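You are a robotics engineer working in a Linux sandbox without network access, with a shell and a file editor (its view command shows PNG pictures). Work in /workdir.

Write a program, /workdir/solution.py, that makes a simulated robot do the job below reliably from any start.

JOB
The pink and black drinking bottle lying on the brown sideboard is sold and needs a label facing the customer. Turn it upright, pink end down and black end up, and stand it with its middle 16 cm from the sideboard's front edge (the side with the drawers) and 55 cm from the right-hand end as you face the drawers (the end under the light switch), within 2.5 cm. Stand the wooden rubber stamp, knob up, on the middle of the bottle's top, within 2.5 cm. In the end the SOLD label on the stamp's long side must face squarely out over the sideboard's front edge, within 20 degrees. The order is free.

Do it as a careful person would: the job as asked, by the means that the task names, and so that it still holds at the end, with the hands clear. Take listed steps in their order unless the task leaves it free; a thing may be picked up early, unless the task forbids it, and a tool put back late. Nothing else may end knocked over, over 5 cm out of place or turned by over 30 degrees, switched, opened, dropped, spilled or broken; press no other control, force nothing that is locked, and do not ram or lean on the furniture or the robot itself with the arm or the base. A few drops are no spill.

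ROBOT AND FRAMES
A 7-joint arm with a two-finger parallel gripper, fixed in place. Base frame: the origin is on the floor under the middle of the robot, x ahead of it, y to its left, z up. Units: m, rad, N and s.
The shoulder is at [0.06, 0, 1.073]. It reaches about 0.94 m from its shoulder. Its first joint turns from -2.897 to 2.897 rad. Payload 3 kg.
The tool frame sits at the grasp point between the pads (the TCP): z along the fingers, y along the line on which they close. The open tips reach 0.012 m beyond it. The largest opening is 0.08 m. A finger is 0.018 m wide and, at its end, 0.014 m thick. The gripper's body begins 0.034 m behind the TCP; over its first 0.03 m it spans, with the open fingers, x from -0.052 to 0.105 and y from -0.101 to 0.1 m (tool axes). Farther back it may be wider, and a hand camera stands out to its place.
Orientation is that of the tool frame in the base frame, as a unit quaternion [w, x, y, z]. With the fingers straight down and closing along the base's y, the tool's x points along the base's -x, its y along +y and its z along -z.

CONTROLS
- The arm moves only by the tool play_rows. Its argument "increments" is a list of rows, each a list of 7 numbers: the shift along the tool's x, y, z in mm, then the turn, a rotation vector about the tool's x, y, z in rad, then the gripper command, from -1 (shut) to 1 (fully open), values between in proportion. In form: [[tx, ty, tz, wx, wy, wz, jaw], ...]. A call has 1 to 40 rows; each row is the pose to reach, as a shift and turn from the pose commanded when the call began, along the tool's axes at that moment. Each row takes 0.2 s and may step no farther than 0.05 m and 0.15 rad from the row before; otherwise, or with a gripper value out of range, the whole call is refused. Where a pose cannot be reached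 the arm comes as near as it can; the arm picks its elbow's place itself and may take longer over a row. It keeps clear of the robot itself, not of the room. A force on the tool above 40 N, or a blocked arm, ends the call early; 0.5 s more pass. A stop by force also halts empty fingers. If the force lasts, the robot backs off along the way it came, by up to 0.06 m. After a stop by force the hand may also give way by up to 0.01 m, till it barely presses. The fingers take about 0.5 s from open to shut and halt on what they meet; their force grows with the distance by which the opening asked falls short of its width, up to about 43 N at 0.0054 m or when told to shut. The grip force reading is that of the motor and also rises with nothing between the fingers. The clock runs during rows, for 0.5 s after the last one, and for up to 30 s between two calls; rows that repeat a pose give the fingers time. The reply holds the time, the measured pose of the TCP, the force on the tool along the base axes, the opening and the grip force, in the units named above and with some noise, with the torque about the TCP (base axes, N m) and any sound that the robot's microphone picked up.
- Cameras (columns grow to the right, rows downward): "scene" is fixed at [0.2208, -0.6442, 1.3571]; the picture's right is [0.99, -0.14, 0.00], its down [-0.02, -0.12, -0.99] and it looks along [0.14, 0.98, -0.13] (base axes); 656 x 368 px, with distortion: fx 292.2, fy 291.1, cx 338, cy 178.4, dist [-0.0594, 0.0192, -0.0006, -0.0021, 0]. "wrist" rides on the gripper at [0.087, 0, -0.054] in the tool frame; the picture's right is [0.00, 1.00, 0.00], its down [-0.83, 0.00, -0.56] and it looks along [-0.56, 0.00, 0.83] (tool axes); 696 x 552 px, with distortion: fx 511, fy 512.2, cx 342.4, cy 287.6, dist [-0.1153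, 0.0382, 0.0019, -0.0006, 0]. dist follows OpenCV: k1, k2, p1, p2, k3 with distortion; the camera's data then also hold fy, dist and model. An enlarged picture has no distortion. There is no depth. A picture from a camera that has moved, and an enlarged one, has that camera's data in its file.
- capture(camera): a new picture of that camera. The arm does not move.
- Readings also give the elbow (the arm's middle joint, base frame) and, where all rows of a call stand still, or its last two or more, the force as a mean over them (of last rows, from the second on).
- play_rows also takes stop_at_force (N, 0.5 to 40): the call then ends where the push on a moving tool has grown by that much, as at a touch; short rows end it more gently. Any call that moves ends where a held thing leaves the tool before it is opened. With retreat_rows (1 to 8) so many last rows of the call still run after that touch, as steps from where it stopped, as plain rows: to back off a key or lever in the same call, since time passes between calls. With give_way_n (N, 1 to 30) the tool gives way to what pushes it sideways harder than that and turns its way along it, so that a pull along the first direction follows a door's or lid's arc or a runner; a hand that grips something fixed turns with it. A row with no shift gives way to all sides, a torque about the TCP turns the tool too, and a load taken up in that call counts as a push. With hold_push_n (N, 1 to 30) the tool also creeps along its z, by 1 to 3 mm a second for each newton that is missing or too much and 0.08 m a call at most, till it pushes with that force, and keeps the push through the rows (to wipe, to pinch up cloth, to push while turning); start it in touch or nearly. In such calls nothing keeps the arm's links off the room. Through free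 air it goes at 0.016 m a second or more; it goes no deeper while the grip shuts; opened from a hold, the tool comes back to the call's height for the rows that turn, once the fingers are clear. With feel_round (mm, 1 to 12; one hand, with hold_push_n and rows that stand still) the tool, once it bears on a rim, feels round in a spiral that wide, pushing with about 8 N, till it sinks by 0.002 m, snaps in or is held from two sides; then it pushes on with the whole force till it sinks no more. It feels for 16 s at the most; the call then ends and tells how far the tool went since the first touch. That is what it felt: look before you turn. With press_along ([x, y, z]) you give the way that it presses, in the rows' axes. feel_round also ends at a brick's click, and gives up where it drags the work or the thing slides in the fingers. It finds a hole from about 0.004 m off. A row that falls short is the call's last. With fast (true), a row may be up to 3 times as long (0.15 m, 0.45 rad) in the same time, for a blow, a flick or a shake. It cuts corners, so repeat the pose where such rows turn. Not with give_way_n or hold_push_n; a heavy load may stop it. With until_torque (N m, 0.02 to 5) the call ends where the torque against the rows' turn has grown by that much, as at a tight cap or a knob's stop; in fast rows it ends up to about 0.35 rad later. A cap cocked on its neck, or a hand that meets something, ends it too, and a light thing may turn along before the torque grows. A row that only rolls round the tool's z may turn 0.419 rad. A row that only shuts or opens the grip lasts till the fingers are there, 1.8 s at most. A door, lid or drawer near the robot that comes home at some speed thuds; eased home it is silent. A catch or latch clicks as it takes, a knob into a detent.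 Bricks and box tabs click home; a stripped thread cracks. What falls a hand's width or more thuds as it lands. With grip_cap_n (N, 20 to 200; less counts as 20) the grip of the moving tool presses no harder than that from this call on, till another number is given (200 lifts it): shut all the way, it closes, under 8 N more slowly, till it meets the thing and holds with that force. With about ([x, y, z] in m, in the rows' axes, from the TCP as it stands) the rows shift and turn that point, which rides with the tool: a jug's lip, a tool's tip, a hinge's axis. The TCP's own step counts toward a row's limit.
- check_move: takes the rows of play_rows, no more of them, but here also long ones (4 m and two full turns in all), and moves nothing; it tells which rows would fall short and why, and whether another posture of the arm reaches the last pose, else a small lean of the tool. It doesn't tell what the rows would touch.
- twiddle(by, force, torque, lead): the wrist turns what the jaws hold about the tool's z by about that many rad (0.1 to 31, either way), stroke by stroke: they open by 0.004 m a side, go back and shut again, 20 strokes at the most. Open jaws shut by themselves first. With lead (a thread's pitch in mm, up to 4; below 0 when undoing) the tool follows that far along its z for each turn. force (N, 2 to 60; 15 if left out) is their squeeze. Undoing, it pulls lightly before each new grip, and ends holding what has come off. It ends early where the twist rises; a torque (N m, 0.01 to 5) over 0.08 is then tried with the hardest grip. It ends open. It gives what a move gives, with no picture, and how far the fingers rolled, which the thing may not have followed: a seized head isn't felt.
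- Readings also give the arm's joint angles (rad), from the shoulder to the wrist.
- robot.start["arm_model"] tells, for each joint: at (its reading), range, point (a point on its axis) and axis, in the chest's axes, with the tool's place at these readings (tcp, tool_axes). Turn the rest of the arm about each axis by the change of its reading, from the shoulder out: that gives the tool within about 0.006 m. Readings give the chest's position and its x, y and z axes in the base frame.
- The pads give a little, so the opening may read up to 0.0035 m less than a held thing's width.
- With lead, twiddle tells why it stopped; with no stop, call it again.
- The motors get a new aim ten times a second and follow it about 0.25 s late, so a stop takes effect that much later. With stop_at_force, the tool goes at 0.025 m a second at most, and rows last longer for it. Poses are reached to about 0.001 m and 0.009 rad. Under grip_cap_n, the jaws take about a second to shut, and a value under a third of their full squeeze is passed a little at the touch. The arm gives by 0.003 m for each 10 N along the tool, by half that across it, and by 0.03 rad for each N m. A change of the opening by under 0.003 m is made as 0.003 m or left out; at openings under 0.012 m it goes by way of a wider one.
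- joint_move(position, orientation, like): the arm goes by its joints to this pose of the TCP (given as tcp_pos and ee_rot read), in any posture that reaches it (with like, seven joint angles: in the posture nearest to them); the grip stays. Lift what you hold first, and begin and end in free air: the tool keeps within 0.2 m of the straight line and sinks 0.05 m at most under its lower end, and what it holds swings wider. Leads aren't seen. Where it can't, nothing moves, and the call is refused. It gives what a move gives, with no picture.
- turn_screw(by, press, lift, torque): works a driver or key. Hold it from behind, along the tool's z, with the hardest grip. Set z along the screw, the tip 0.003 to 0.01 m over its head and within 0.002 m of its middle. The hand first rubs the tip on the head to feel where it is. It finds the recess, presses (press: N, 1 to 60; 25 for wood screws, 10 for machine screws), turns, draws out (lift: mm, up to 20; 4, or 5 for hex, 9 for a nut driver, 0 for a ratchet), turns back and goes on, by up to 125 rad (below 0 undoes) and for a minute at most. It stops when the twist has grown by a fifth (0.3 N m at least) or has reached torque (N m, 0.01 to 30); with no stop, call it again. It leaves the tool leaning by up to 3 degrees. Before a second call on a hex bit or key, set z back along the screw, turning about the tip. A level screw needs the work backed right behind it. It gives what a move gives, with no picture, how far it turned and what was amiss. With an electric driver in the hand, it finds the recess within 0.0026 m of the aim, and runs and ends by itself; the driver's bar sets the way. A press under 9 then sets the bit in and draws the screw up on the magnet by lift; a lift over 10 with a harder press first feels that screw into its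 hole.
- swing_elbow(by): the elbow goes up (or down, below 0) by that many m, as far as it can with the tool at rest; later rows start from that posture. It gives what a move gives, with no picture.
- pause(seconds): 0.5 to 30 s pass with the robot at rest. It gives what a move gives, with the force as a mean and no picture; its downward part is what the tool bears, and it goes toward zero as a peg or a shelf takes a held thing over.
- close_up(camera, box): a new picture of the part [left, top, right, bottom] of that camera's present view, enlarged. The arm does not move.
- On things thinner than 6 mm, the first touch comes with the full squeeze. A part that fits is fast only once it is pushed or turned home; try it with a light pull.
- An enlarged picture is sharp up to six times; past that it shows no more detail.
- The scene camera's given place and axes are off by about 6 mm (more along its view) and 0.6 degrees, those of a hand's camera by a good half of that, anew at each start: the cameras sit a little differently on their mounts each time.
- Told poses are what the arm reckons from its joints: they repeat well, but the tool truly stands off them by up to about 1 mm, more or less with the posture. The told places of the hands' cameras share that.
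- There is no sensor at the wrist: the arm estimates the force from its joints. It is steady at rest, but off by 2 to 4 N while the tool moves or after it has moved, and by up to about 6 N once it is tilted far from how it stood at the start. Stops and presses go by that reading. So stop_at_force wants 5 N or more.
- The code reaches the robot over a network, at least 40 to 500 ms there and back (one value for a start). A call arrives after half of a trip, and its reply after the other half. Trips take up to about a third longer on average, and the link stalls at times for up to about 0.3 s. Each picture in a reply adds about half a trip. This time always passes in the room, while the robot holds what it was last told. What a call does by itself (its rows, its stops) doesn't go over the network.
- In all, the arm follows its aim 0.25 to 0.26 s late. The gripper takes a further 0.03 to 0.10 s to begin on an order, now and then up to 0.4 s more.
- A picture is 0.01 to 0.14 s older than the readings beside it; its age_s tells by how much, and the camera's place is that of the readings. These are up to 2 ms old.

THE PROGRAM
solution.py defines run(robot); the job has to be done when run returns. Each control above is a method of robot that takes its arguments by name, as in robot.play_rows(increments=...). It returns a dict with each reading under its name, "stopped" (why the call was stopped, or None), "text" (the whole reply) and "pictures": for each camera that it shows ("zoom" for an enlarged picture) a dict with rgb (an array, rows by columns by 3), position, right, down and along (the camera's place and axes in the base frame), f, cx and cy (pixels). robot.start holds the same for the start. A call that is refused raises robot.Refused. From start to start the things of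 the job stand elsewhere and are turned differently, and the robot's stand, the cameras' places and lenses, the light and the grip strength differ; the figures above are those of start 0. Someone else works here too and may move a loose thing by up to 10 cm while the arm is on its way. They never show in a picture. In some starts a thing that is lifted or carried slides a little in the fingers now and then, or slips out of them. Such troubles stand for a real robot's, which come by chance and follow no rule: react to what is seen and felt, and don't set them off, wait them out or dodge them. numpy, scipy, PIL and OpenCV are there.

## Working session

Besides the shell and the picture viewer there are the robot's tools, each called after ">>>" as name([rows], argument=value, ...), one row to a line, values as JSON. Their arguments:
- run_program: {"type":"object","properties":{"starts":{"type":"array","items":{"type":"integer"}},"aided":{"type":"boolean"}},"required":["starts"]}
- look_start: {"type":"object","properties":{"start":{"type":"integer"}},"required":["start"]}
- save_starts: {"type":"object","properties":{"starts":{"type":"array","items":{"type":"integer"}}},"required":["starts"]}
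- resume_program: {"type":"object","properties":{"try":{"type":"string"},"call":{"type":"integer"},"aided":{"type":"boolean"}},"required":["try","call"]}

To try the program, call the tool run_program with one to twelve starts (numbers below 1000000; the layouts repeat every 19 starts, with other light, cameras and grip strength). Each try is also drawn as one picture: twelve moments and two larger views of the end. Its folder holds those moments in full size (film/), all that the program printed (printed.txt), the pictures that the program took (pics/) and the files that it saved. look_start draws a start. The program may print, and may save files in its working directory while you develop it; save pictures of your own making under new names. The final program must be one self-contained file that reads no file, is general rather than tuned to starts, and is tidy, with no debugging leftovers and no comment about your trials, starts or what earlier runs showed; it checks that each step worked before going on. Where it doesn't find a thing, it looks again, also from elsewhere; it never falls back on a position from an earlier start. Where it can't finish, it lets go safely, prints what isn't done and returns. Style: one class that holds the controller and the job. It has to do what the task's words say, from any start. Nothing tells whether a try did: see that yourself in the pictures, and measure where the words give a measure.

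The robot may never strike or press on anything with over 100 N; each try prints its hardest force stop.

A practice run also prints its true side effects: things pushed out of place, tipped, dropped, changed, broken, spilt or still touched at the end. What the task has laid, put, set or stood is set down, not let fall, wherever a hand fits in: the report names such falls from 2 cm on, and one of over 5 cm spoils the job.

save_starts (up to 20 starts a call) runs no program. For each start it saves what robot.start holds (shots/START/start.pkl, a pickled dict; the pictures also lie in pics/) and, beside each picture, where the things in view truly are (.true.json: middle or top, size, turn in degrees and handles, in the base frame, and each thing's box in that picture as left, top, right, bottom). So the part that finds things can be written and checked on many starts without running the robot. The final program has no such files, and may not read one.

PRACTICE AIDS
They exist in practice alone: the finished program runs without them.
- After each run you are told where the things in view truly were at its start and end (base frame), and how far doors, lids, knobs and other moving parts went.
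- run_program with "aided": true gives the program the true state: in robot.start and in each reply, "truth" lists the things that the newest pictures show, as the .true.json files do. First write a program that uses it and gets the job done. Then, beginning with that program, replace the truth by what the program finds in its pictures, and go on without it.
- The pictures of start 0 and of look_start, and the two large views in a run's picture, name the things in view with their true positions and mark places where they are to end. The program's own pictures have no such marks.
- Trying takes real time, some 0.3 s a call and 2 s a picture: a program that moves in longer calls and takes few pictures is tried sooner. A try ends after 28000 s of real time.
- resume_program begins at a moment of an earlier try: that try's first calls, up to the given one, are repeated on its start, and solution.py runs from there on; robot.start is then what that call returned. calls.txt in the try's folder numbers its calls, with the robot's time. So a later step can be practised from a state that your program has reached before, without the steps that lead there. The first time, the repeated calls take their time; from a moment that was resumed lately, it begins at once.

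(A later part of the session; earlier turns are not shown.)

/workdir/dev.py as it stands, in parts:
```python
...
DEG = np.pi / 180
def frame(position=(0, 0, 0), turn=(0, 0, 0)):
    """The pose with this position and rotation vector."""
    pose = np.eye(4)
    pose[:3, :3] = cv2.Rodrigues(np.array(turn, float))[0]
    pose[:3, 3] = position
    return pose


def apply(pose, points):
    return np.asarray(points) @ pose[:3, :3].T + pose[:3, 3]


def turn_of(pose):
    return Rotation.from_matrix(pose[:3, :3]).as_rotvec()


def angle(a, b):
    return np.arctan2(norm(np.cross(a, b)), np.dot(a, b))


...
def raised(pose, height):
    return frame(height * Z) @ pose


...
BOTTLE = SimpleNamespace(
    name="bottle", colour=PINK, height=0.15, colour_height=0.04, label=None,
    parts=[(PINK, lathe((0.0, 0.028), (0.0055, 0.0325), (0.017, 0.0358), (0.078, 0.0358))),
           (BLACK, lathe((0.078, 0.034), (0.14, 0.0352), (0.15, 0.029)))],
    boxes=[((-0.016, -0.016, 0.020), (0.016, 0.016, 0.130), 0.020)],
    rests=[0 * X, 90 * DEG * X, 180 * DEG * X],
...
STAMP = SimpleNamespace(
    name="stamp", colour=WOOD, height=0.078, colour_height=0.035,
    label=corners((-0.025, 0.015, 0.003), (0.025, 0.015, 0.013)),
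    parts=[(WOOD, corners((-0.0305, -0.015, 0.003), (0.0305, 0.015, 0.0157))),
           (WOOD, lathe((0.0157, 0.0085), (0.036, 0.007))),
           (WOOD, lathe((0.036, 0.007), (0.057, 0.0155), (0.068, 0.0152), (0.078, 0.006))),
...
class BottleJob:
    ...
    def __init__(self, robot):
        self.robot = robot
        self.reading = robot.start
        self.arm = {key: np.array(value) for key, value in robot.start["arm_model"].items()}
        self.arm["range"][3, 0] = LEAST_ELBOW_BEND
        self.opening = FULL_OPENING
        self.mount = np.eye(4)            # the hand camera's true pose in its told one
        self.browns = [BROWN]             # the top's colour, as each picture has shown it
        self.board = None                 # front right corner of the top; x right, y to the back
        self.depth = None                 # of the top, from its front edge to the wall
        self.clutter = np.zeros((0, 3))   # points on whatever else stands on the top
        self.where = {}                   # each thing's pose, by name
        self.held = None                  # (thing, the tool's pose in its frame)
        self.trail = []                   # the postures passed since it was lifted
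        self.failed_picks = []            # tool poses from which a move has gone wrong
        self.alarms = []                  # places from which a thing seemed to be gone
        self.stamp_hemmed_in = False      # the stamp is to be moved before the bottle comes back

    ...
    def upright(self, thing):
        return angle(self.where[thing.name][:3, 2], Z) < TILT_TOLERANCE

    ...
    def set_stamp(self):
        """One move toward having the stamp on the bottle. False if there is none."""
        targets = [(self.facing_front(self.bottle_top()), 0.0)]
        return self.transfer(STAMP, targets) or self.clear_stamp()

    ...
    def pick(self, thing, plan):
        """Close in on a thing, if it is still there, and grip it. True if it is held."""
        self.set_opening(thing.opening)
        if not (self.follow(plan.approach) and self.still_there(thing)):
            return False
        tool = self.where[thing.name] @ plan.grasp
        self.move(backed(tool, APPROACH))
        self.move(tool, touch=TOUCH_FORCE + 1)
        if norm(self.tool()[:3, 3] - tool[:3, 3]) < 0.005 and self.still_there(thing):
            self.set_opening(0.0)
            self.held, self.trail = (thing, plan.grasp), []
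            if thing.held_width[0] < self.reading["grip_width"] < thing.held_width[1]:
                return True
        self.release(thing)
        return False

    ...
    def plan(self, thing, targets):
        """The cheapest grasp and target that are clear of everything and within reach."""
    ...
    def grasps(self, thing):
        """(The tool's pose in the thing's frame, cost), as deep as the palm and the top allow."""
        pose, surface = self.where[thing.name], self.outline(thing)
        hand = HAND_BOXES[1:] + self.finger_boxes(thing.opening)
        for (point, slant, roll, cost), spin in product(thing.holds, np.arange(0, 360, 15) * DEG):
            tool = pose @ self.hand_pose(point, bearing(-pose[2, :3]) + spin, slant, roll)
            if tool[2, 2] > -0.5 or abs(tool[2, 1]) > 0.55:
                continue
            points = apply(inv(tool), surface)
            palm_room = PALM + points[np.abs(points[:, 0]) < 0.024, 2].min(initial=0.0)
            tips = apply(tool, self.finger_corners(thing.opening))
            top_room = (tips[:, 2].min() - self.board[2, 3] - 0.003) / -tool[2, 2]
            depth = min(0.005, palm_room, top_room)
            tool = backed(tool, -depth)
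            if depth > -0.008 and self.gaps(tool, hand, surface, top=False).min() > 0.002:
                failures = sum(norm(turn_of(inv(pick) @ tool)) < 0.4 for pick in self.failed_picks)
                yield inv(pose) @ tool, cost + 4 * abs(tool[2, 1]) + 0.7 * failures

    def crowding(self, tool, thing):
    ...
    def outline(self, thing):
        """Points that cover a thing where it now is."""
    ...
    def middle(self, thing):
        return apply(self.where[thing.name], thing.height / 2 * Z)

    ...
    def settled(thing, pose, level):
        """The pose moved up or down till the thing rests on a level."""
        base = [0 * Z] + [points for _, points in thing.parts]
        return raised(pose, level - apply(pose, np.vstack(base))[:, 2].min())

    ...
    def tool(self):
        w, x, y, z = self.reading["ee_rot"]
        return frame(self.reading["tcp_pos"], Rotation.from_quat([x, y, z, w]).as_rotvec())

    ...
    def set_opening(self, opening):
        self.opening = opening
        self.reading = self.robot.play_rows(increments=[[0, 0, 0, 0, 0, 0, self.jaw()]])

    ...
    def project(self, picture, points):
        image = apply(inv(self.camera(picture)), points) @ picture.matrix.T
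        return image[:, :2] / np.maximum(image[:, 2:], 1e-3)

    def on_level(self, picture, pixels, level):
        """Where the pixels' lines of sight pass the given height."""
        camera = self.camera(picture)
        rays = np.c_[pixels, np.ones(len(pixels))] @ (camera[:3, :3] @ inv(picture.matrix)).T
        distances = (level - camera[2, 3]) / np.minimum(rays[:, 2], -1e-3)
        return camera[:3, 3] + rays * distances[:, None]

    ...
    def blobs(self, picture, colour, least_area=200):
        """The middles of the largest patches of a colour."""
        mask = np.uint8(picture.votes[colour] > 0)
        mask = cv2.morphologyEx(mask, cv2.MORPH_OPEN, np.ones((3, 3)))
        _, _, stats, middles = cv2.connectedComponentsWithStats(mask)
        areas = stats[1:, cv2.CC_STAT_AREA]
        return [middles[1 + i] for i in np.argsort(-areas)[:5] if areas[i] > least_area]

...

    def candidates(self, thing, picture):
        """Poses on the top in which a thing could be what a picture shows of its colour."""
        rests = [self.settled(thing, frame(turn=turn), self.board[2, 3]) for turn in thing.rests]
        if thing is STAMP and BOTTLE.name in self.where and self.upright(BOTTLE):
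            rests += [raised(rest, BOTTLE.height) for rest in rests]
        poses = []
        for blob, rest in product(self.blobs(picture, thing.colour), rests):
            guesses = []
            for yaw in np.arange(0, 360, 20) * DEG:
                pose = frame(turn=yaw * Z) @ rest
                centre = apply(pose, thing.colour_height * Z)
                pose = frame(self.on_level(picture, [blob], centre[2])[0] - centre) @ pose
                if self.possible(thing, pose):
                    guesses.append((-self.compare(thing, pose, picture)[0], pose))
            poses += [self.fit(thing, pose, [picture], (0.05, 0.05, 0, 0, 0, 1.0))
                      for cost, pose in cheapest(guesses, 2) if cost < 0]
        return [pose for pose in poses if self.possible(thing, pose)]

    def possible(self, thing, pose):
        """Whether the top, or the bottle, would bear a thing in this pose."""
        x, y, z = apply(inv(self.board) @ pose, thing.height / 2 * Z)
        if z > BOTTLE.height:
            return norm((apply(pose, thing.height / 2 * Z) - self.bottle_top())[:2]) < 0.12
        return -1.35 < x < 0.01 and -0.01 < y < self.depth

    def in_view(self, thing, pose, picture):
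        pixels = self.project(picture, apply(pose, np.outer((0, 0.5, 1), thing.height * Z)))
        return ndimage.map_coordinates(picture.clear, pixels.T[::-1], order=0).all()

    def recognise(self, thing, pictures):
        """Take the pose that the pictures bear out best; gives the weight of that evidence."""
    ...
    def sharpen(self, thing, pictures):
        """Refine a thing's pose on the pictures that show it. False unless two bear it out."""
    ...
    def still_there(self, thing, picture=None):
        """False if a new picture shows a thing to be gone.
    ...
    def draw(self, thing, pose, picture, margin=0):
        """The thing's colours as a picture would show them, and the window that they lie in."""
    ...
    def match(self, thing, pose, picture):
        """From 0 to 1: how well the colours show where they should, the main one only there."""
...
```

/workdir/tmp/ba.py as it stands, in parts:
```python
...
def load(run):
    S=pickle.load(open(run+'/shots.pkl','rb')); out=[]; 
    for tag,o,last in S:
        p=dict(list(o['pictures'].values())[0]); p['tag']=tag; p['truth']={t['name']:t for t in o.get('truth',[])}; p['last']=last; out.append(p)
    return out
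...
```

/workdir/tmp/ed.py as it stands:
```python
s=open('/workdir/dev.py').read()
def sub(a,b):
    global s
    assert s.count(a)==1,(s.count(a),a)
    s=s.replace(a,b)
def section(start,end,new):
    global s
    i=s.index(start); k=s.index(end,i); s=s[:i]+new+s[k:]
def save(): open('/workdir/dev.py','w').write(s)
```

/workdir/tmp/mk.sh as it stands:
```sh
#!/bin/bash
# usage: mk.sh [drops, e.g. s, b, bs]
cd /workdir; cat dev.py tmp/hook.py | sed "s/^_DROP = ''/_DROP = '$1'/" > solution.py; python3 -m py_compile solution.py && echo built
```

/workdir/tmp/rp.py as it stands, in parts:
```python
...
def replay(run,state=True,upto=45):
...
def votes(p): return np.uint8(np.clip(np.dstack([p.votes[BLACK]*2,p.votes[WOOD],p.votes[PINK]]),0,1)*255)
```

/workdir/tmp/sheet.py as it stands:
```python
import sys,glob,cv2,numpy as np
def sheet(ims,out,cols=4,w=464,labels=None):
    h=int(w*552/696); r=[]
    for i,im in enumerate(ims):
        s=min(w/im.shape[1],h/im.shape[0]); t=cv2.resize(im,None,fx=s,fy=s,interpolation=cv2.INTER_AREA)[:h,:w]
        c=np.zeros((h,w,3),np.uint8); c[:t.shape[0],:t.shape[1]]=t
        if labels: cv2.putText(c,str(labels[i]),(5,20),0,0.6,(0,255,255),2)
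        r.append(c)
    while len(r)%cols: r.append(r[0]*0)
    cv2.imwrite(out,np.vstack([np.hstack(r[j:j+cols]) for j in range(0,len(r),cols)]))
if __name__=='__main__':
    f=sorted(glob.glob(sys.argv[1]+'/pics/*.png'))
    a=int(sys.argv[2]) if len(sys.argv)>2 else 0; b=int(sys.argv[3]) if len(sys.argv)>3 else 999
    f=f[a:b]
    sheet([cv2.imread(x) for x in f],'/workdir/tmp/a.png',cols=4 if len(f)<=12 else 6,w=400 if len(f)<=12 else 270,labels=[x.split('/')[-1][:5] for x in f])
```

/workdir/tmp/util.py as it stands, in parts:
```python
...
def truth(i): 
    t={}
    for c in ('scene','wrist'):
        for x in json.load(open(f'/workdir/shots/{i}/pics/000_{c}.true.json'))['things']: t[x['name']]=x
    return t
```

```bash
cd /workdir && md5sum solution.py dev.py && for d in runs/023_* runs/024_*; do echo -n "$(grep -c capture $d/calls.txt) "; done; echo; cat runs/023_*/printed.txt runs/024_*/printed.txt | wc -c; tmp/mk.sh s
```

```text
e40d71e166474ff518162446acb75ada  solution.py
e40d71e166474ff518162446acb75ada  dev.py
25 25 25 25 29 25 25 25 25 25 25 25 26 27 25 25 26 25 25 26 25 25 25 25 
0
built
```

>>> run_program(starts=[2,8,9,20,46,48], aided=true)

```text
start 2: the program ran to its end; ended at 517 s after 335 calls; force stops 0; side effects: stamp tipped; stamp on the floor; stamp was dropped, not set down; picture: runs/025_start2/film.png
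truly, at the start (base frame, m): child flask middle [0.385, 0.711, 0.836], turned 135.0 degrees; sideboard top top [0.492, 0.676, 0.8], turned -45.0 degrees; rubber stamp middle [0.569, 0.481, 0.839], turned -115.0 degrees
truly, at the end (base frame, m): child flask middle [0.528, 0.558, 0.875], turned 80.0 degrees; sideboard top top [0.492, 0.676, 0.8], turned -45.0 degrees; rubber stamp middle [0.302, 0.168, 0.016], turned -24.0 degrees
truly, parts that move: rechargeable desk fan speed dial turns from 0 (shut) to 120 (open) degrees: 0 at the start, 0 to 0 on the way, 0 at the end; rechargeable desk fan vanes turns from 0 (shut) to 180 (open) degrees: 0 at the start, 0 to 0 on the way, 0 at the end; radio tuning knob turns from 0 (shut) to 270 (open) degrees: 0 at the start, 0 to 0 on the way, 0 at the end; radio volume knob turns from 0 (shut) to 270 (open) degrees: 0 at the start, 0 to 0 on the way, 0 at the end; top sideboard drawer slides from 0 (shut) to 328 (open) mm: 0 at the start, 0 to 0 on the way, 0 at the end; socket switch turns from -7 (shut) to 7 (open) degrees: -7 at the start, -7 to -7 on the way, -7 at the end; second socket switch turns from -7 (shut) to 7 (open) degrees: 7 at the start, 7 to 7 on the way, 7 at the end
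Not done: the stamp does not stand on the bottle with its label to the front (the stamp cannot be made out).

start 8: the program ran to its end; ended at 225 s after 137 calls; force stops 0; side effects: none; picture: runs/025_start8/film.png
truly, at the start (base frame, m): child flask middle [0.35, 0.746, 0.836], turned 135.0 degrees; sideboard top top [0.457, 0.711, 0.8], turned -45.0 degrees; rubber stamp middle [0.613, 0.325, 0.839], turned -115.0 degrees
truly, at the end (base frame, m): child flask middle [0.493, 0.595, 0.875], turned 110.0 degrees; sideboard top top [0.457, 0.711, 0.8], turned -45.0 degrees; rubber stamp middle [0.493, 0.597, 0.989], turned -47.0 degrees
truly, parts that move: light switch rocker turns from -7 (shut) to 7 (open) degrees: 7 at the start, 7 to 7 on the way, 7 at the end; second light switch rocker turns from -7 (shut) to 7 (open) degrees: 7 at the start, 7 to 7 on the way, 7 at the end; third light switch rocker turns from -7 (shut) to 7 (open) degrees: 7 at the start, 7 to 7 on the way, 7 at the end; radio tuning knob turns from 0 (shut) to 270 (open) degrees: 0 at the start, 0 to 0 on the way, 0 at the end; radio volume knob turns from 0 (shut) to 270 (open) degrees: 0 at the start, 0 to 0 on the way, 0 at the end; top sideboard drawer slides from 0 (shut) to 328 (open) mm: 0 at the start, 0 to 0 on the way, 0 at the end; rechargeable desk fan vanes turns from 0 (shut) to 180 (open) degrees: 0 at the start, 0 to 0 on the way, 0 at the end; right sideboard door turns from 0 (shut) to 108 (open) degrees: 0 at the start, 0 to 0 on the way, 0 at the end

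start 9: the program ran to its end; ended at 331 s after 178 calls; force stops 0; side effects: none; picture: runs/025_start9/film.png
truly, at the start (base frame, m): child flask middle [0.279, 0.675, 0.836], turned 135.0 degrees; sideboard top top [0.386, 0.641, 0.8], turned -45.0 degrees; rubber stamp middle [0.663, 0.248, 0.839], turned -115.0 degrees
truly, at the end (base frame, m): child flask middle [0.422, 0.522, 0.875], turned 125.0 degrees; sideboard top top [0.386, 0.641, 0.8], turned -45.0 degrees; rubber stamp middle [0.42, 0.524, 0.989], turned -44.0 degrees
truly, parts that move: radio tuning knob turns from 0 (shut) to 270 (open) degrees: 0 at the start, 0 to 0 on the way, 0 at the end; radio volume knob turns from 0 (shut) to 270 (open) degrees: 0 at the start, 0 to 0 on the way, 0 at the end; rechargeable desk fan speed dial turns from 0 (shut) to 120 (open) degrees: 0 at the start, 0 to 0 on the way, 0 at the end; second socket switch turns from -7 (shut) to 7 (open) degrees: 7 at the start, 7 to 7 on the way, 7 at the end; rechargeable desk fan vanes turns from 0 (shut) to 180 (open) degrees: 0 at the start, 0 to 0 on the way, 0 at the end; socket switch turns from -7 (shut) to 7 (open) degrees: -7 at the start, -7 to -7 on the way, -7 at the end; top sideboard drawer slides from 0 (shut) to 328 (open) mm: 0 at the start, 0 to 0 on the way, 0 at the end; right sideboard door turns from 0 (shut) to 108 (open) degrees: 0 at the start, 0 to 0 on the way, 0 at the end

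start 20: the program ran to its end; ended at 229 s after 134 calls; force stops 0; side effects: stamp tipped; stamp was dropped, not set down; picture: runs/025_start20/film.png
truly, at the start (base frame, m): child flask middle [0.244, 0.711, 0.836], turned 135.0 degrees; sideboard top top [0.351, 0.676, 0.8], turned -45.0 degrees; rubber stamp middle [0.568, 0.245, 0.839], turned -115.0 degrees; tall stick tin middle [0.686, 0.191, 0.895], turned 135.0 degrees; ink pad middle [0.608, 0.452, 0.808], turned -45.0 degrees
truly, at the end (base frame, m): child flask middle [0.386, 0.558, 0.875], turned 127.0 degrees; sideboard top top [0.351, 0.676, 0.8], turned -45.0 degrees; rubber stamp middle [0.584, 0.402, 0.83], turned -136.0 degrees
truly, parts that move: radio tuning knob turns from 0 (shut) to 270 (open) degrees: 0 at the start, 0 to 0 on the way, 0 at the end; radio volume knob turns from 0 (shut) to 270 (open) degrees: 0 at the start, 0 to 0 on the way, 0 at the end; top sideboard drawer slides from 0 (shut) to 328 (open) mm: 0 at the start, 0 to 0 on the way, 0 at the end; right sideboard door turns from 0 (shut) to 108 (open) degrees: 0 at the start, 0 to 0 on the way, 0 at the end
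Not done: the stamp does not stand on the bottle with its label to the front (the stamp cannot be made out).

start 46: the program ran to its end; ended at 529 s after 362 calls; force stops 0; side effects: stamp tipped; stamp was dropped, not set down; picture: runs/025_start46/film.png
truly, at the start (base frame, m): child flask middle [0.35, 0.746, 0.836], turned 135.0 degrees; sideboard top top [0.457, 0.711, 0.8], turned -45.0 degrees; rubber stamp middle [0.613, 0.325, 0.839], turned -115.0 degrees
truly, at the end (base frame, m): child flask middle [0.49, 0.594, 0.875], turned 112.0 degrees; sideboard top top [0.457, 0.711, 0.8], turned -45.0 degrees; rubber stamp middle [0.708, 0.478, 0.837], turned 140.0 degrees
truly, parts that move: light switch rocker turns from -7 (shut) to 7 (open) degrees: 7 at the start, 7 to 7 on the way, 7 at the end; second light switch rocker turns from -7 (shut) to 7 (open) degrees: 7 at the start, 7 to 7 on the way, 7 at the end; third light switch rocker turns from -7 (shut) to 7 (open) degrees: 7 at the start, 7 to 7 on the way, 7 at the end; radio tuning knob turns from 0 (shut) to 270 (open) degrees: 0 at the start, 0 to 0 on the way, 0 at the end; radio volume knob turns from 0 (shut) to 270 (open) degrees: 0 at the start, 0 to 0 on the way, 0 at the end; top sideboard drawer slides from 0 (shut) to 328 (open) mm: 0 at the start, 0 to 0 on the way, 0 at the end; second socket switch turns from -7 (shut) to 7 (open) degrees: 7 at the start, 7 to 7 on the way, 7 at the end; socket switch turns from -7 (shut) to 7 (open) degrees: -7 at the start, -7 to -7 on the way, -7 at the end
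Not done: the stamp does not stand on the bottle with its label to the front (too many attempts).

start 48: the program ran to its end; ended at 314 s after 204 calls; force stops 0; side effects: ink pad was pushed out of place; picture: runs/025_start48/film.png
truly, at the start (base frame, m): child flask middle [0.279, 0.746, 0.836], turned 135.0 degrees; sideboard top top [0.386, 0.711, 0.8], turned -45.0 degrees; rubber stamp middle [0.496, 0.465, 0.839], turned -115.0 degrees; ink pad middle [0.643, 0.488, 0.808], turned -45.0 degrees
truly, at the end (base frame, m): child flask middle [0.423, 0.593, 0.875], turned 141.0 degrees; sideboard top top [0.386, 0.711, 0.8], turned -45.0 degrees; rubber stamp middle [0.423, 0.593, 0.989], turned -44.0 degrees
truly, parts that move: light switch rocker turns from -7 (shut) to 7 (open) degrees: 7 at the start, 7 to 7 on the way, 7 at the end; second light switch rocker turns from -7 (shut) to 7 (open) degrees: 7 at the start, 7 to 7 on the way, 7 at the end; third light switch rocker turns from -7 (shut) to 7 (open) degrees: 7 at the start, 7 to 7 on the way, 7 at the end; radio tuning knob turns from 0 (shut) to 270 (open) degrees: 0 at the start, 0 to 0 on the way, 0 at the end; radio volume knob turns from 0 (shut) to 270 (open) degrees: 0 at the start, 0 to 0 on the way, 0 at the end; top sideboard drawer slides from 0 (shut) to 328 (open) mm: 0 at the start, 0 to 0 on the way, 0 at the end; rechargeable desk fan vanes turns from 0 (shut) to 180 (open) degrees: 0 at the start, 0 to 0 on the way, 0 at the end; right sideboard door turns from 0 (shut) to 108 (open) degrees: 0 at the start, 0 to 0 on the way, 0 at the end
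```

```bash
cd /workdir && cp dev.py solution.py && python3 tmp/sum.py 025 | cut -c1-1100
```

```text
2 L2 B [45/-137>45/90] h(2,1,w71,0.97) . . S [20/94>20/165] INJECT at [0.656 0.419 1.019] THUD THUD LET_GO . !rec !rec SEARCH !rec !rec !rec !travel REFUSED joint_move it found no way there !rec !rec SEARCH !rec !travel !rec !rec !rec SEARCH !rec !travel !rec !rec !rec SEARCH !rec !travel !rec !rec !rec SEARCH !rec !travel !rec LET_GO t517.1 lo 0.84 Not done: the stamp does not stand on the bottle with its label to the front (the stamp cannot be made out).
8 L8 B [45/-136>45/120] h(1,1,w71,0.95) . . S [0/81>0/150] INJECT at [0.61  0.468 0.89 ] LET_GO . . S [0/18>0/30] h(1,2,w27,0.88) . . t224.8 lo 0.71 
9 L9 REFUSED joint_move it found no way there B [45/-136>45/135] h(2,1,w71,0.91) . . S [20/-54>20/15] INJECT at [0.564 0.381 0.958] THUD LET_GO . !rec . S NOPLAN REARRANGE S NOPLAN S NOPLAN S [16/58>16/33] h(5,3,w16,0.99) . . S [26/33>80/135] h(1,1,w30,1.00) . . t330.7 lo 0.0 
20 L1 REFUSED joint_move it found no way there B [45/-136>45/135] h(2,1,w71,0.95) . . S [10/-25>10/45] INJECT at [0.46  0.446 1.011] THUD LET_GO . !rec . . . . . . . . . LET_GO t229.2 lo 0.86 Not done: the stamp does not stand on the bottle with its label to the front (the stamp cannot be made out).
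46 L8 B [45/-136>45/120] h(5,3,w71,0.93) . . S [0/96>0/165] INJECT at [0.6   0.51  1.024] THUD LET_GO . . . S NOPLAN REARRANGE S NOPLAN S NOPLAN S [23/-42>23/-145] STOP:stopped in row 4: the held thing left the too !follow LET_GO . . . S [30/143>80/148] !pick LET_GO . . S [31/145>80/148] !pick LET_GO . . S [31/144>80/148] !pick LET_GO . . S [31/144>80/149] !pick LET_GO . . S NOPLAN REARRANGE S [31/145>80/169] !pick LET_GO . . S [32/146>80/148] !pick LET_GO . . S [31/145>80/148] !pick LET_GO . . S NOPLAN REARRANGE S [32/146>80/-171] !pick LET_GO . . S [30/143>80/148] !pick LET_GO . . S [30/143>80/149] !pick LET_GO . . LET_GO t528.7 lo 0.74 Not done: the stamp does not stand on the bottle with its label to the front (too many attempts).
48 L10 REFUSED joint_move it found no way there B [45/-136>45/150] h(2,1,w71,0.92) . . S [0/140>0/-150] INJECT at [0.514 0.528 1.026] THUD LET_GO . . S NOPLAN REARRANGE S NOPLAN S NOPLAN S [15/38>15/68] h(1,4,w18,0.95) . . S NOPLAN REARRANGE S [20/-21>70/165] h(2,3,w30,1.00) . . S [7/-161>0/78] h(2,0,w25,0.95) . . t313.6 lo 0.71 
```

```bash
cd /workdir && sed -n '/INJECT/,$p' runs/025_start20/log.txt | grep "stamp" | cut -c1-150 | head -16; echo; sed -n '/INJECT/,$p' runs/025_start46/log.txt | grep -v "recognise\|bottle\|sharpen False\|^> inspect\|< inspect" | cut -c1-170 | head -42; python3 - <<'EOF'
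import cv2,glob,numpy as np
rows=[]
for run,idx in (('025_start20',(26,27,29,31)),('025_start46',(24,25,33,34)),('025_start48',(24,25,26,27))):
    fs=sorted(glob.glob(f'/workdir/runs/{run}/pics/*_wrist.png'))[1:]
    rows.append(np.hstack([cv2.resize(np.uint8(np.clip(cv2.imread(fs[i])*1.3,0,255)),(348,276),interpolation=cv2.INTER_AREA) for i in idx]))
cv2.imwrite('/workdir/tmp/v.png',np.vstack(rows))
EOF
```

```text
 > let_go stamp call 85 pic 21 t 148.5
> inspect stamp call 93 pic 23 t 161.6
 < recognise 0.00 stamp [0.46  0.446 0.842] tilt 9 yaw -53 err [-124.   44.   12.] truth tilt 91 yaw -136.0 m0.63 pic 24 cpu 0.2
 < recognise 0.22 stamp [0.572 0.39  0.839] tilt 0 yaw 43 err [-12. -12.   9.] truth tilt 91 yaw -136.0 m0.53 pic 25 cpu 0.4
 < sharpen False stamp [0.572 0.39  0.839] tilt 0 yaw 43 err [-12. -12.   9.] truth tilt 91 yaw -136.0 m0.72 pic 25 cpu 0.0
 < recognise 0.22 stamp [0.572 0.39  0.839] tilt 0 yaw 43 err [-12. -12.   9.] truth tilt 91 yaw -136.0 m0.64 pic 26 cpu 0.5
 < sharpen False stamp [0.572 0.39  0.839] tilt 0 yaw 43 err [-12. -12.   9.] truth tilt 91 yaw -136.0 m0.32 pic 26 cpu 0.0
 < recognise 0.22 stamp [0.572 0.39  0.839] tilt 0 yaw 43 err [-12. -12.   9.] truth tilt 91 yaw -136.0 m0.57 pic 27 cpu 0.3
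 < sharpen False stamp [0.572 0.39  0.839] tilt 0 yaw 43 err [-12. -12.   9.] truth tilt 91 yaw -136.0 m0.21 pic 27 cpu 0.0
 < recognise 0.24 stamp [0.605 0.397 0.815] tilt 90 yaw 146 err [ 21.  -5. -15.] truth tilt 91 yaw -136.0 m0.55 pic 28 cpu 0.4
 < sharpen False stamp [0.605 0.397 0.815] tilt 90 yaw 146 err [ 21.  -5. -15.] truth tilt 91 yaw -136.0 m0.74 pic 28 cpu 0.0
 < recognise 0.24 stamp [0.605 0.397 0.815] tilt 90 yaw 146 err [ 21.  -5. -15.] truth tilt 91 yaw -136.0 m0.68 pic 29 cpu 0.5
 < sharpen False stamp [0.605 0.397 0.815] tilt 90 yaw 146 err [ 21.  -5. -15.] truth tilt 91 yaw -136.0 m0.29 pic 29 cpu 0.0
 < recognise 0.27 stamp [0.578 0.41  0.815] tilt 90 yaw 132 err [ -6.   8. -15.] truth tilt 91 yaw -136.0 m0.56 pic 30 cpu 0.4
 < sharpen False stamp [0.578 0.41  0.815] tilt 90 yaw 132 err [ -6.   8. -15.] truth tilt 91 yaw -136.0 m0.77 pic 30 cpu 0.0
 < recognise 0.27 stamp [0.578 0.41  0.815] tilt 90 yaw 132 err [ -6.   8. -15.] truth tilt 91 yaw -136.0 m0.51 pic 31 cpu 0.6

   INJECT at [0.6   0.51  1.024]
   THUD
 < carry False w 0.0 q [ 0.9   0.59 -0.1   1.4  -0.35  1.04 -1.89]  pic 21 cpu 0.3
 > let_go stamp call 95 pic 21 t 136.8
  < release None   pic 21 cpu 0.0
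 < let_go None   pic 21 cpu 0.0
< transfer True   pic 21 cpu 4.0
 < sharpen True stamp [0.711 0.46  0.835] tilt 107 yaw -42 err [-1. -0. -2.] truth tilt 107 yaw 135.0 m0.87 pic 26 cpu 0.3
> transfer stamp call 113 pic 26 t 159.6
 < plan None   pic 26 cpu 0.5
< transfer False   pic 26 cpu 0.5
> rearrange stamp call 113 pic 26 t 159.6
 > transfer stamp call 113 pic 26 t 159.6
  < plan None   pic 26 cpu 0.5
 < transfer False   pic 26 cpu 0.5
 > transfer stamp call 113 pic 26 t 159.6
  < plan None   pic 26 cpu 0.5
 < transfer False   pic 26 cpu 0.5
 > transfer stamp call 113 pic 26 t 159.6
  < plan  grasp@[-0.001 -0.     0.034] pick [ 23.   0. -42.] place [  23.    0. -145.] n 1 3  pic 26 cpu 1.1
  > pick stamp call 113 pic 26 t 159.6
   < still_there True stamp [0.711 0.46  0.835] tilt 107 yaw -45 err [-1. -0. -2.] truth tilt 107 yaw 135.0 m0.91 pic 27 cpu 0.1
   < still_there True stamp [0.711 0.46  0.835] tilt 107 yaw -45 err [-1. -0. -2.] truth tilt 107 yaw 135.0 m0.95 pic 28 cpu 0.1
  < pick True w 0.0183 q [ 0.57  1.01 -0.    1.17  0.48  0.83  1.08]  pic 28 cpu 0.2
  > carry stamp call 122 pic 28 t 173.7
   stop stopped in row 4: the held thing left the tool; the commanded pose is now the measured one  [0.7072 0.4634 0.8656] [1.3, 0.0, -2.0]
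   < move False   pic 28 cpu 0.0
   < follow False   pic 28 cpu 0.0
  < carry False w 0.0 q [ 0.57  0.96 -0.01  1.19  0.47  0.86  1.1 ]  pic 28 cpu 0.3
  > let_go stamp call 123 pic 28 t 175.1
   < release None   pic 28 cpu 0.0
  < let_go None   pic 28 cpu 0.0
 < transfer True   pic 28 cpu 1.7
< rearrange True   pic 28 cpu 2.6
 < sharpen True stamp [0.713 0.465 0.835] tilt 106 yaw -41 err [-1. -0. -2.] truth tilt 107 yaw 139.0 m0.85 pic 33 cpu 0.3
> transfer stamp call 140 pic 33 t 197.2
 < plan  grasp@[-0.005 -0.001  0.056] pick [ 30.   0. 143.] place [ 80.   0. 148.] n 1 3  pic 33 cpu 2.2
 > pick stamp call 140 pic 33 t 197.2
  < still_there True stamp [0.713 0.465 0.835] tilt 106 yaw -40 err [-1.  0. -2.] truth tilt 107 yaw 139.0 m0.95 pic 34 cpu 0.1
   stop stopped in row 15: the force on the tool changed by as much as was asked; the commanded pose now lies on the row's line, as far along as the tool got  [0.7273 0.4
  < move False   pic 34 cpu 0.0
  < release None   pic 34 cpu 0.0
```

View /workdir/tmp/v.png

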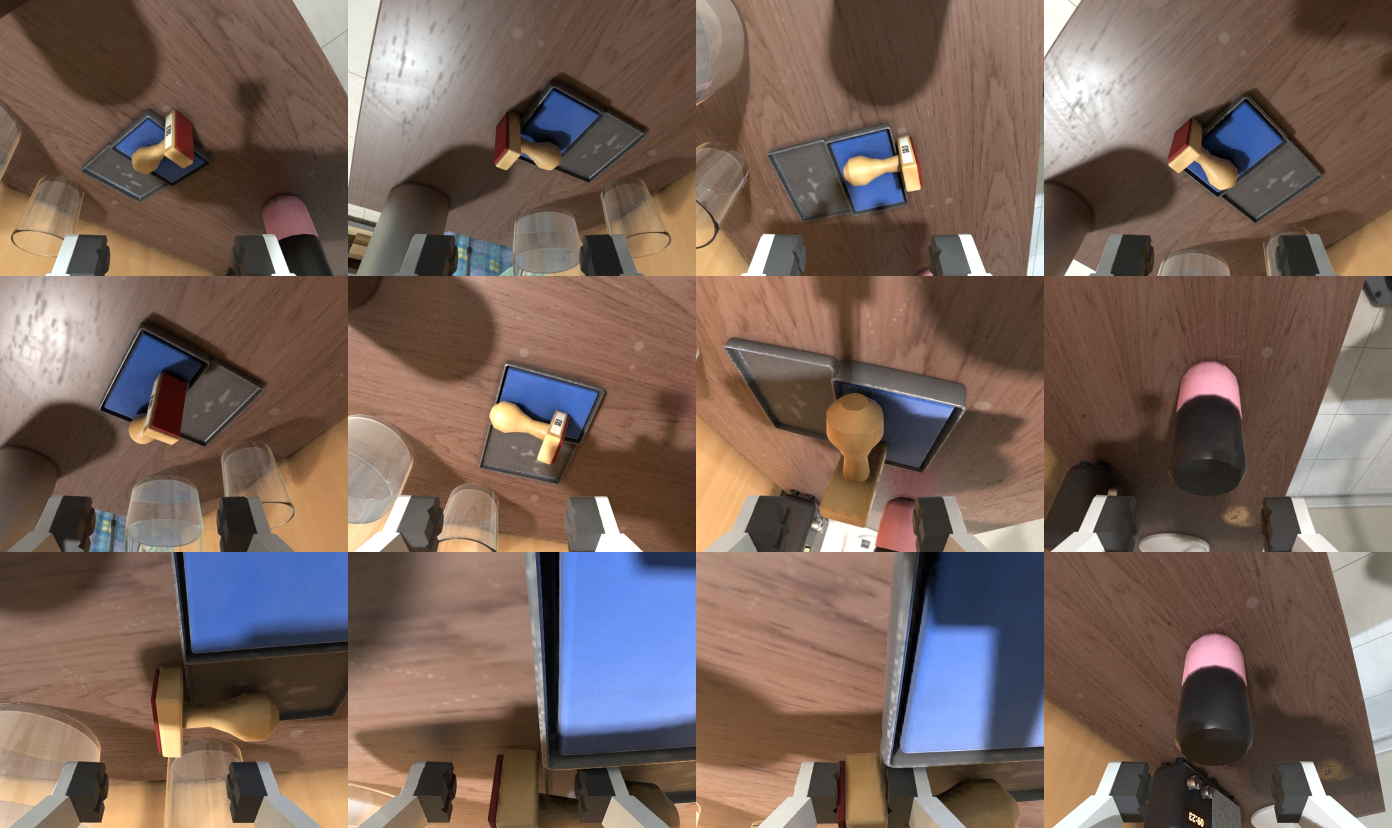

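```bash
cd /workdir && sed -n '/INJECT/,$p' runs/025_start46/log.txt | grep "stop \|plan  " | sed 's/stopped in row \([0-9]*\).*got/row \1/' | cut -c1-130 | sed -n 3,10p; echo; sed -n '/INJECT/,$p' runs/025_start48/log.txt | grep "stop \|plan  \|sharpen True stamp\|< pick\|> carry" | sed 's/stopped in row \([0-9]*\).*got/row \1/' | cut -c1-140 | head -8; python3 - <<'EOF'
import sys; sys.path.insert(0,'/workdir/tmp')
from sim import *
st,calls=pickle.load(open('/workdir/runs/025_start48/rec.pkl','rb')); last=None
for i,(n,k,o) in enumerate(calls):
    for t in (o or {}).get('truth',[]):
        if t['name']=='ink pad' and (last is None or norm(np.subtract(t['centre'],last))>0.002): last=t['centre']; print(i,n,o.get('time'),t['centre'],t['yaw'])
EOF
```

```text
 < plan  grasp@[-0.005 -0.001  0.056] pick [ 30.   0. 143.] place [ 80.   0. 148.] n 1 3  pic 33 cpu 2.2
   stop row 15  [0.7273 0.4514 0.8373] [0.0, -1.2, -0.1]
 < plan  grasp@[-0.005 -0.001  0.056] pick [ 31.   0. 145.] place [ 80.   0. 148.] n 1 3  pic 38 cpu 2.6
   stop row 14  [0.7271 0.4549 0.8374] [1.2, -0.6, 1.7]
 < plan  grasp@[-0.005 -0.001  0.056] pick [ 31.   0. 144.] place [ 80.   0. 148.] n 1 3  pic 43 cpu 2.3
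   stop row 15  [0.7264 0.4535 0.8372] [1.7, 0.1, -0.3]
 < plan  grasp@[-0.005 -0.001  0.056] pick [ 31.   0. 144.] place [ 80.   0. 149.] n 1 3  pic 48 cpu 2.5
   stop row 15  [0.725  0.4572 0.8374] [0.9, 0.2, 0.0]

 < sharpen True stamp [0.709 0.496 0.814] tilt 90 yaw -142 err [ 2.  2. -5.] truth tilt 86 yaw -141.0 m0.89 pic 24 cpu 0.3
  < plan  grasp@[-0.024 -0.001  0.008] pick [15.  0. 38.] place [15.  0. 68.] n 1 3  pic 24 cpu 0.9
   stop row 14  [0.7077 0.4554 0.8173] [1.1, -1.3, 3.9]
  < pick True w 0.0185 q [ 0.62  0.98 -0.    1.3   0.03  0.6  -0.08]  pic 26 cpu 0.2
  > carry stamp call 111 pic 26 t 172.9
   stop row 12  [0.5753 0.3541 0.818 ] [3.9, -0.2, 5.3]
 < sharpen True stamp [0.562 0.393 0.814] tilt 90 yaw -111 err [-0.  2. -5.] truth tilt 86 yaw -110.0 m0.88 pic 31 cpu 0.2
  < plan  grasp@[ 0.    -0.002  0.058] pick [ 20.   0. -21.] place [ 70.   0. 165.] n 1 3  pic 31 cpu 1.2
34 joint_move 56.6 [0.643, 0.488, 0.808] -45.0
85 play_rows 130.9 [0.649, 0.49, 0.808] -46.0
111 play_rows 172.9 [0.654, 0.492, 0.808] -51.0
112 play_rows 174.2 [0.654, 0.492, 0.837] -51.0
113 joint_move 175.5 [0.654, 0.492, 0.866] -52.0
114 joint_move 177.0 [0.588, 0.434, 0.869] -36.0
115 joint_move 178.5 [0.511, 0.358, 0.866] -22.0
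116 joint_move 179.5 [0.511, 0.359, 0.834] -22.0
118 play_rows 181.0 [0.511, 0.357, 0.834] -21.0
119 play_rows 184.1 [0.511, 0.357, 0.808] -20.0
143 play_rows 222.5 [0.509, 0.351, 0.808] -20.0
```

```bash
cd /workdir && cat > tmp/e9.py <<'EOF'
import sys; sys.path.insert(0,'/workdir/tmp')
from ed import *
sub('''        self.alarms = [] ''','''        self.blocked_picks = []           # tool poses on the way to which the hand met something
        self.alarms = [] ''')
sub('''        if norm(self.tool()[:3, 3] - tool[:3, 3]) < 0.005 and self.still_there(thing):
            self.set_opening(0.0)
''','''        if norm(self.tool()[:3, 3] - tool[:3, 3]) > 0.005:
            self.blocked_picks.append(tool)
        elif self.still_there(thing):
            self.set_opening(0.0)
''')
sub('''        pose, surface = self.where[thing.name], self.outline(thing)
        hand =''','''        pose, surface = self.where[thing.name], self.outline(thing)
        # Beside clutter, the fingertips also keep above rims that are too low to be mapped.
        floor = max(surface[:, 2].min(), self.board[2, 3] + 0.007 * self.by_clutter(surface))
        hand =''')
sub('''(tips[:, 2].min() - self.board[2, 3] - 0.003)''','''(tips[:, 2].min() - floor - 0.003)''')
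sub('''                failures = sum(norm(turn_of(inv(pick) @ tool)) < 0.4 for pick in self.failed_picks)
                yield inv(pose) @ tool, cost + 4 * abs(tool[2, 1]) + 0.7 * failures
''','''                yield inv(pose) @ tool, cost + 4 * abs(tool[2, 1]) + self.misgiving(tool)

    def misgiving(self, tool):
        """A cost for gripping in a way that has gone wrong; infinite where the hand was blocked."""
        def alike(pick):
            return norm(turn_of(inv(pick) @ tool)) < 0.4

        if any(alike(pick) and norm((pick - tool)[:3, 3]) < 0.015 for pick in self.blocked_picks):
            return np.inf
        return 0.7 * sum(map(alike, self.failed_picks))

    def by_clutter(self, points):
        """Whether something else stands on the top right beside any of these points."""
        return cKDTree(points[:, :2]).query(self.clutter[:, :2])[0].min(initial=1.0) < 0.06
''')
sub('''        """Poses on the top in which a thing could be what a picture shows of its colour."""
        rests = [self.settled(thing, frame(turn=turn), self.board[2, 3]) for turn in thing.rests]
        if thing is STAMP and BOTTLE.name in self.where and self.upright(BOTTLE):
            rests += [raised(rest, BOTTLE.height) for rest in rests]
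''','''        """Poses in which a thing could be what a picture shows of its colour.

        Once it has been handled, the stamp may also be on the bottle, or lie on something low.
        """
        on_top = [self.settled(thing, frame(turn=turn), self.board[2, 3]) for turn in thing.rests]
        rests = list(on_top)
        if thing is STAMP and BOTTLE.name in self.where and self.upright(BOTTLE):
            rests += [raised(rest, BOTTLE.height) for rest in on_top]
        if thing is STAMP and self.failed_picks:
            rests += [raised(rest, 0.014) for rest in on_top[1:]]
''')
sub('''        """Whether the top, or the bottle, would bear a thing in this pose."""
''','''        """Whether the top, the clutter or the bottle would bear a thing in this pose."""
''')
sub('''        return -1.35 < x < 0.01 and -0.01 < y < self.depth
''','''        aloft = (pose - self.settled(thing, pose, self.board[2, 3]))[2, 3] > 0.007
        return (-1.35 < x < 0.01 and -0.01 < y < self.depth
                and (not aloft or self.by_clutter(pose[None, :3, 3])))
''')
save()
EOF
python3 tmp/e9.py && python3 -m py_compile dev.py && awk 'length>100' dev.py; cd tmp; cat > t11.py <<'EOF'
from rp import *
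j,P=replay('025_start20'); j.where['bottle']=frame((0.386,0.558,0.8)); j.failed_picks=[np.eye(4)]
for a in range(24,33):
    pics=P[a-1:a+2][-3:]; t=time.time(); e=j.recognise(STAMP,pics); ok=j.sharpen(STAMP,pics); W=j.where['stamp']
    print(a,'%.2f'%e,ok,np.round((j.middle(STAMP)-pics[-1].truth['rubber stamp']['centre'])*1000),round(angle(W[:3,2],Z)/DEG),'%.1fs'%(time.time()-t))
j.reading=P[-1].reading
j.transfer=lambda th,tg:(lambda p:(print('  plan',p and (np.round(p.grasp[:3,3],3),np.round((j.where[th.name]@p.grasp)[:3,2:].T,3))),bool(p))[1])(j.plan(th,tg))
print(j.set_stamp())
EOF
timeout 400 python3 t11.py
```

```text
24 0.22 False [-12. -12.   9.] 0 2.8s
25 0.22 False [-12. -12.   9.] 0 0.8s
26 0.23 False [ 21.  -5. -15.] 90 0.6s
27 0.23 False [ 21.  -5. -15.] 90 0.5s
28 0.25 False [ -6.   8. -15.] 90 0.6s
29 0.28 True [ 0. -0. -0.] 91 1.0s
30 0.30 False [-1.  1. -1.] 90 0.8s
31 0.26 False [-3. -6. -8.] 106 0.7s
32 0.19 True [-0. -0.  0.] 91 0.2s
  plan (array([-0.004,  0.001,  0.058]), array([[-0.097, -0.428, -0.899],
       [ 0.597,  0.416,  0.834]]))
True
```

```bash
cd /workdir/tmp; cat > t12.py <<'EOF'
from rp import *
j,P=replay('025_start20'); j.where['bottle']=frame((0.386,0.558,0.8)); j.failed_picks=[np.eye(4)]
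pics=P[28:31]; j.recognise(STAMP,pics); j.sharpen(STAMP,pics); W=j.where['stamp']; ims=[]
for p in P[23:33]:
    c=j.candidates(STAMP,p); best=min(c,key=lambda q:norm(apply(q,0.039*Z)-apply(W,0.039*Z))+0.02*angle(q[:3,2],W[:3,2])) if c else W
    print('true %.2f'%j.match(STAMP,W,p),j.in_view(STAMP,W,p),len(c),'nearest %.2f'%j.match(STAMP,best,p),np.round((apply(best,0.039*Z)-apply(W,0.039*Z))*1000),round(angle(best[:3,2],W[:3,2])/DEG))
    cv,win=j.draw(STAMP,W,p); full=np.zeros(p.clear.shape,np.uint8); full[win]=cv; v=votes(p); v[cv2.Canny(full*60,10,20)>0]=255
    m=tuple(map(float,j.project(p,[apply(W,0.039*Z)])[0])); ims.append(np.vstack([cv2.getRectSubPix(x,(200,200),m) for x in (p.rgb[...,::-1].copy(),v)]))
cv2.imwrite('v.png',np.hstack(ims[1:7]))
EOF
timeout 400 python3 t12.py
```

```text
true 0.78 True 3 nearest 0.55 [ 33.   9. -15.] 15
true 0.88 False 18 nearest 0.61 [-6. -6. -1.] 3
true 0.82 True 16 nearest 0.61 [-1.  0. -1.] 6
true 0.85 True 15 nearest 0.62 [-1.  6. -1.] 14
true 0.81 True 16 nearest 0.62 [ 5. -1. -1.] 12
true 0.87 True 9 nearest 0.68 [ 3. -1. -7.] 16
true 0.84 True 16 nearest 0.75 [-1.  1. -1.] 2
true 0.89 True 17 nearest 0.62 [ 4.  4. -1.] 5
true 0.78 True 14 nearest 0.58 [ 3. -2. -1.] 12
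true 0.80 True 16 nearest 0.66 [-2. -3. -1.] 2
```

View /workdir/tmp/v.png

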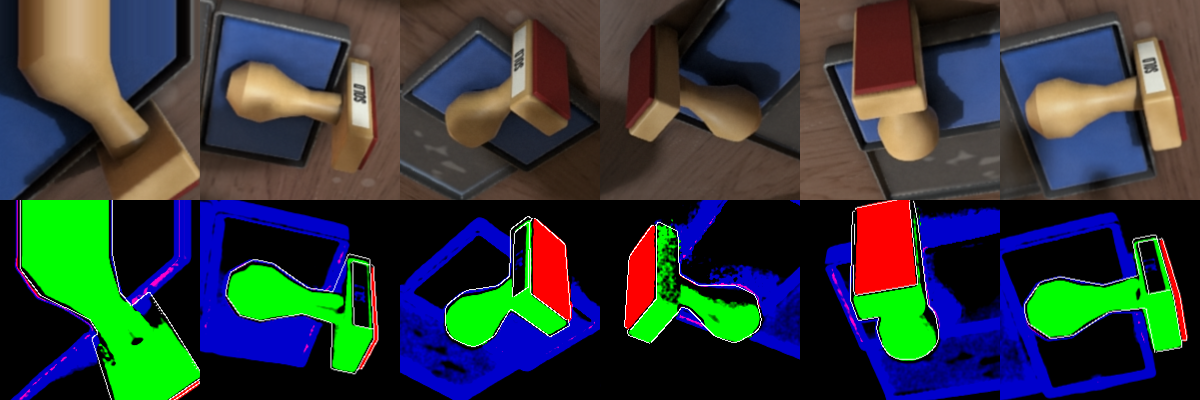

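```bash
cd /workdir && cat > tmp/e10.py <<'EOF'
import sys; sys.path.insert(0,'/workdir/tmp')
from ed import *
section('    def candidates(self','            guesses = []','''    def rests(self, thing, picture, blob):
        """The ways in which a thing can rest where a picture shows a patch of its colour.

        The stamp may also be on the bottle or, if it has fallen, propped up by something low.
        """
        def on_top(turns):
            return [self.settled(thing, frame(turn=turn), self.board[2, 3]) for turn in turns]

        rests, lying = on_top(thing.rests), thing.rests[1:]
        if thing is STAMP and BOTTLE.name in self.where and self.upright(BOTTLE):
            rests += [raised(rest, BOTTLE.height) for rest in rests]
        spot = self.on_level(picture, [blob], self.board[2, 3] + 0.025)
        if thing is STAMP and self.failed_picks and self.by_clutter(spot):
            rests += [raised(rest, 0.014) for rest in on_top(lying)]
            rests += on_top(share * turn for turn in lying for share in (0.85, 1.15))
        return rests

    def candidates(self, thing, picture):
        """Poses in which a thing could be what a picture shows of its colour."""
        poses = []
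        for blob, rest in [(blob, rest) for blob in self.blobs(picture, thing.colour)
                           for rest in self.rests(thing, picture, blob)]:
''')
sub('''        """Whether the top, the clutter or the bottle would bear a thing in this pose."""
''','''        """Whether the top, or the bottle, would bear a thing in this pose."""
''')
sub('''        aloft = (pose - self.settled(thing, pose, self.board[2, 3]))[2, 3] > 0.007
        return (-1.35 < x < 0.01 and -0.01 < y < self.depth
                and (not aloft or self.by_clutter(pose[None, :3, 3])))
''','''        return -1.35 < x < 0.01 and -0.01 < y < self.depth
''')
save()
EOF
python3 tmp/e10.py && python3 -m py_compile dev.py && awk 'length>100' dev.py; cd tmp; timeout 400 python3 t11.py; ./mk.sh s
```

```text
24 0.59 True [-0.  0. -0.] 90 4.1s
25 0.67 True [-1.  1. -0.] 90 1.9s
26 0.95 True [-0.  0. -0.] 90 1.8s
27 1.00 True [ 0.  0. -0.] 90 1.5s
28 1.01 True [ 1. -0. -0.] 90 1.9s
29 1.10 False [ 1.  0. -0.] 90 2.1s
30 1.01 True [-0.  0. -0.] 90 1.9s
31 0.96 False [ 0.  0. -0.] 90 1.8s
32 0.57 False [ 0.  0. -0.] 90 0.2s
  plan None
  plan (array([ 0.003, -0.001,  0.057]), array([[ 0.054, -0.305, -0.951],
       [ 0.597,  0.416,  0.833]]))
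True
built
```

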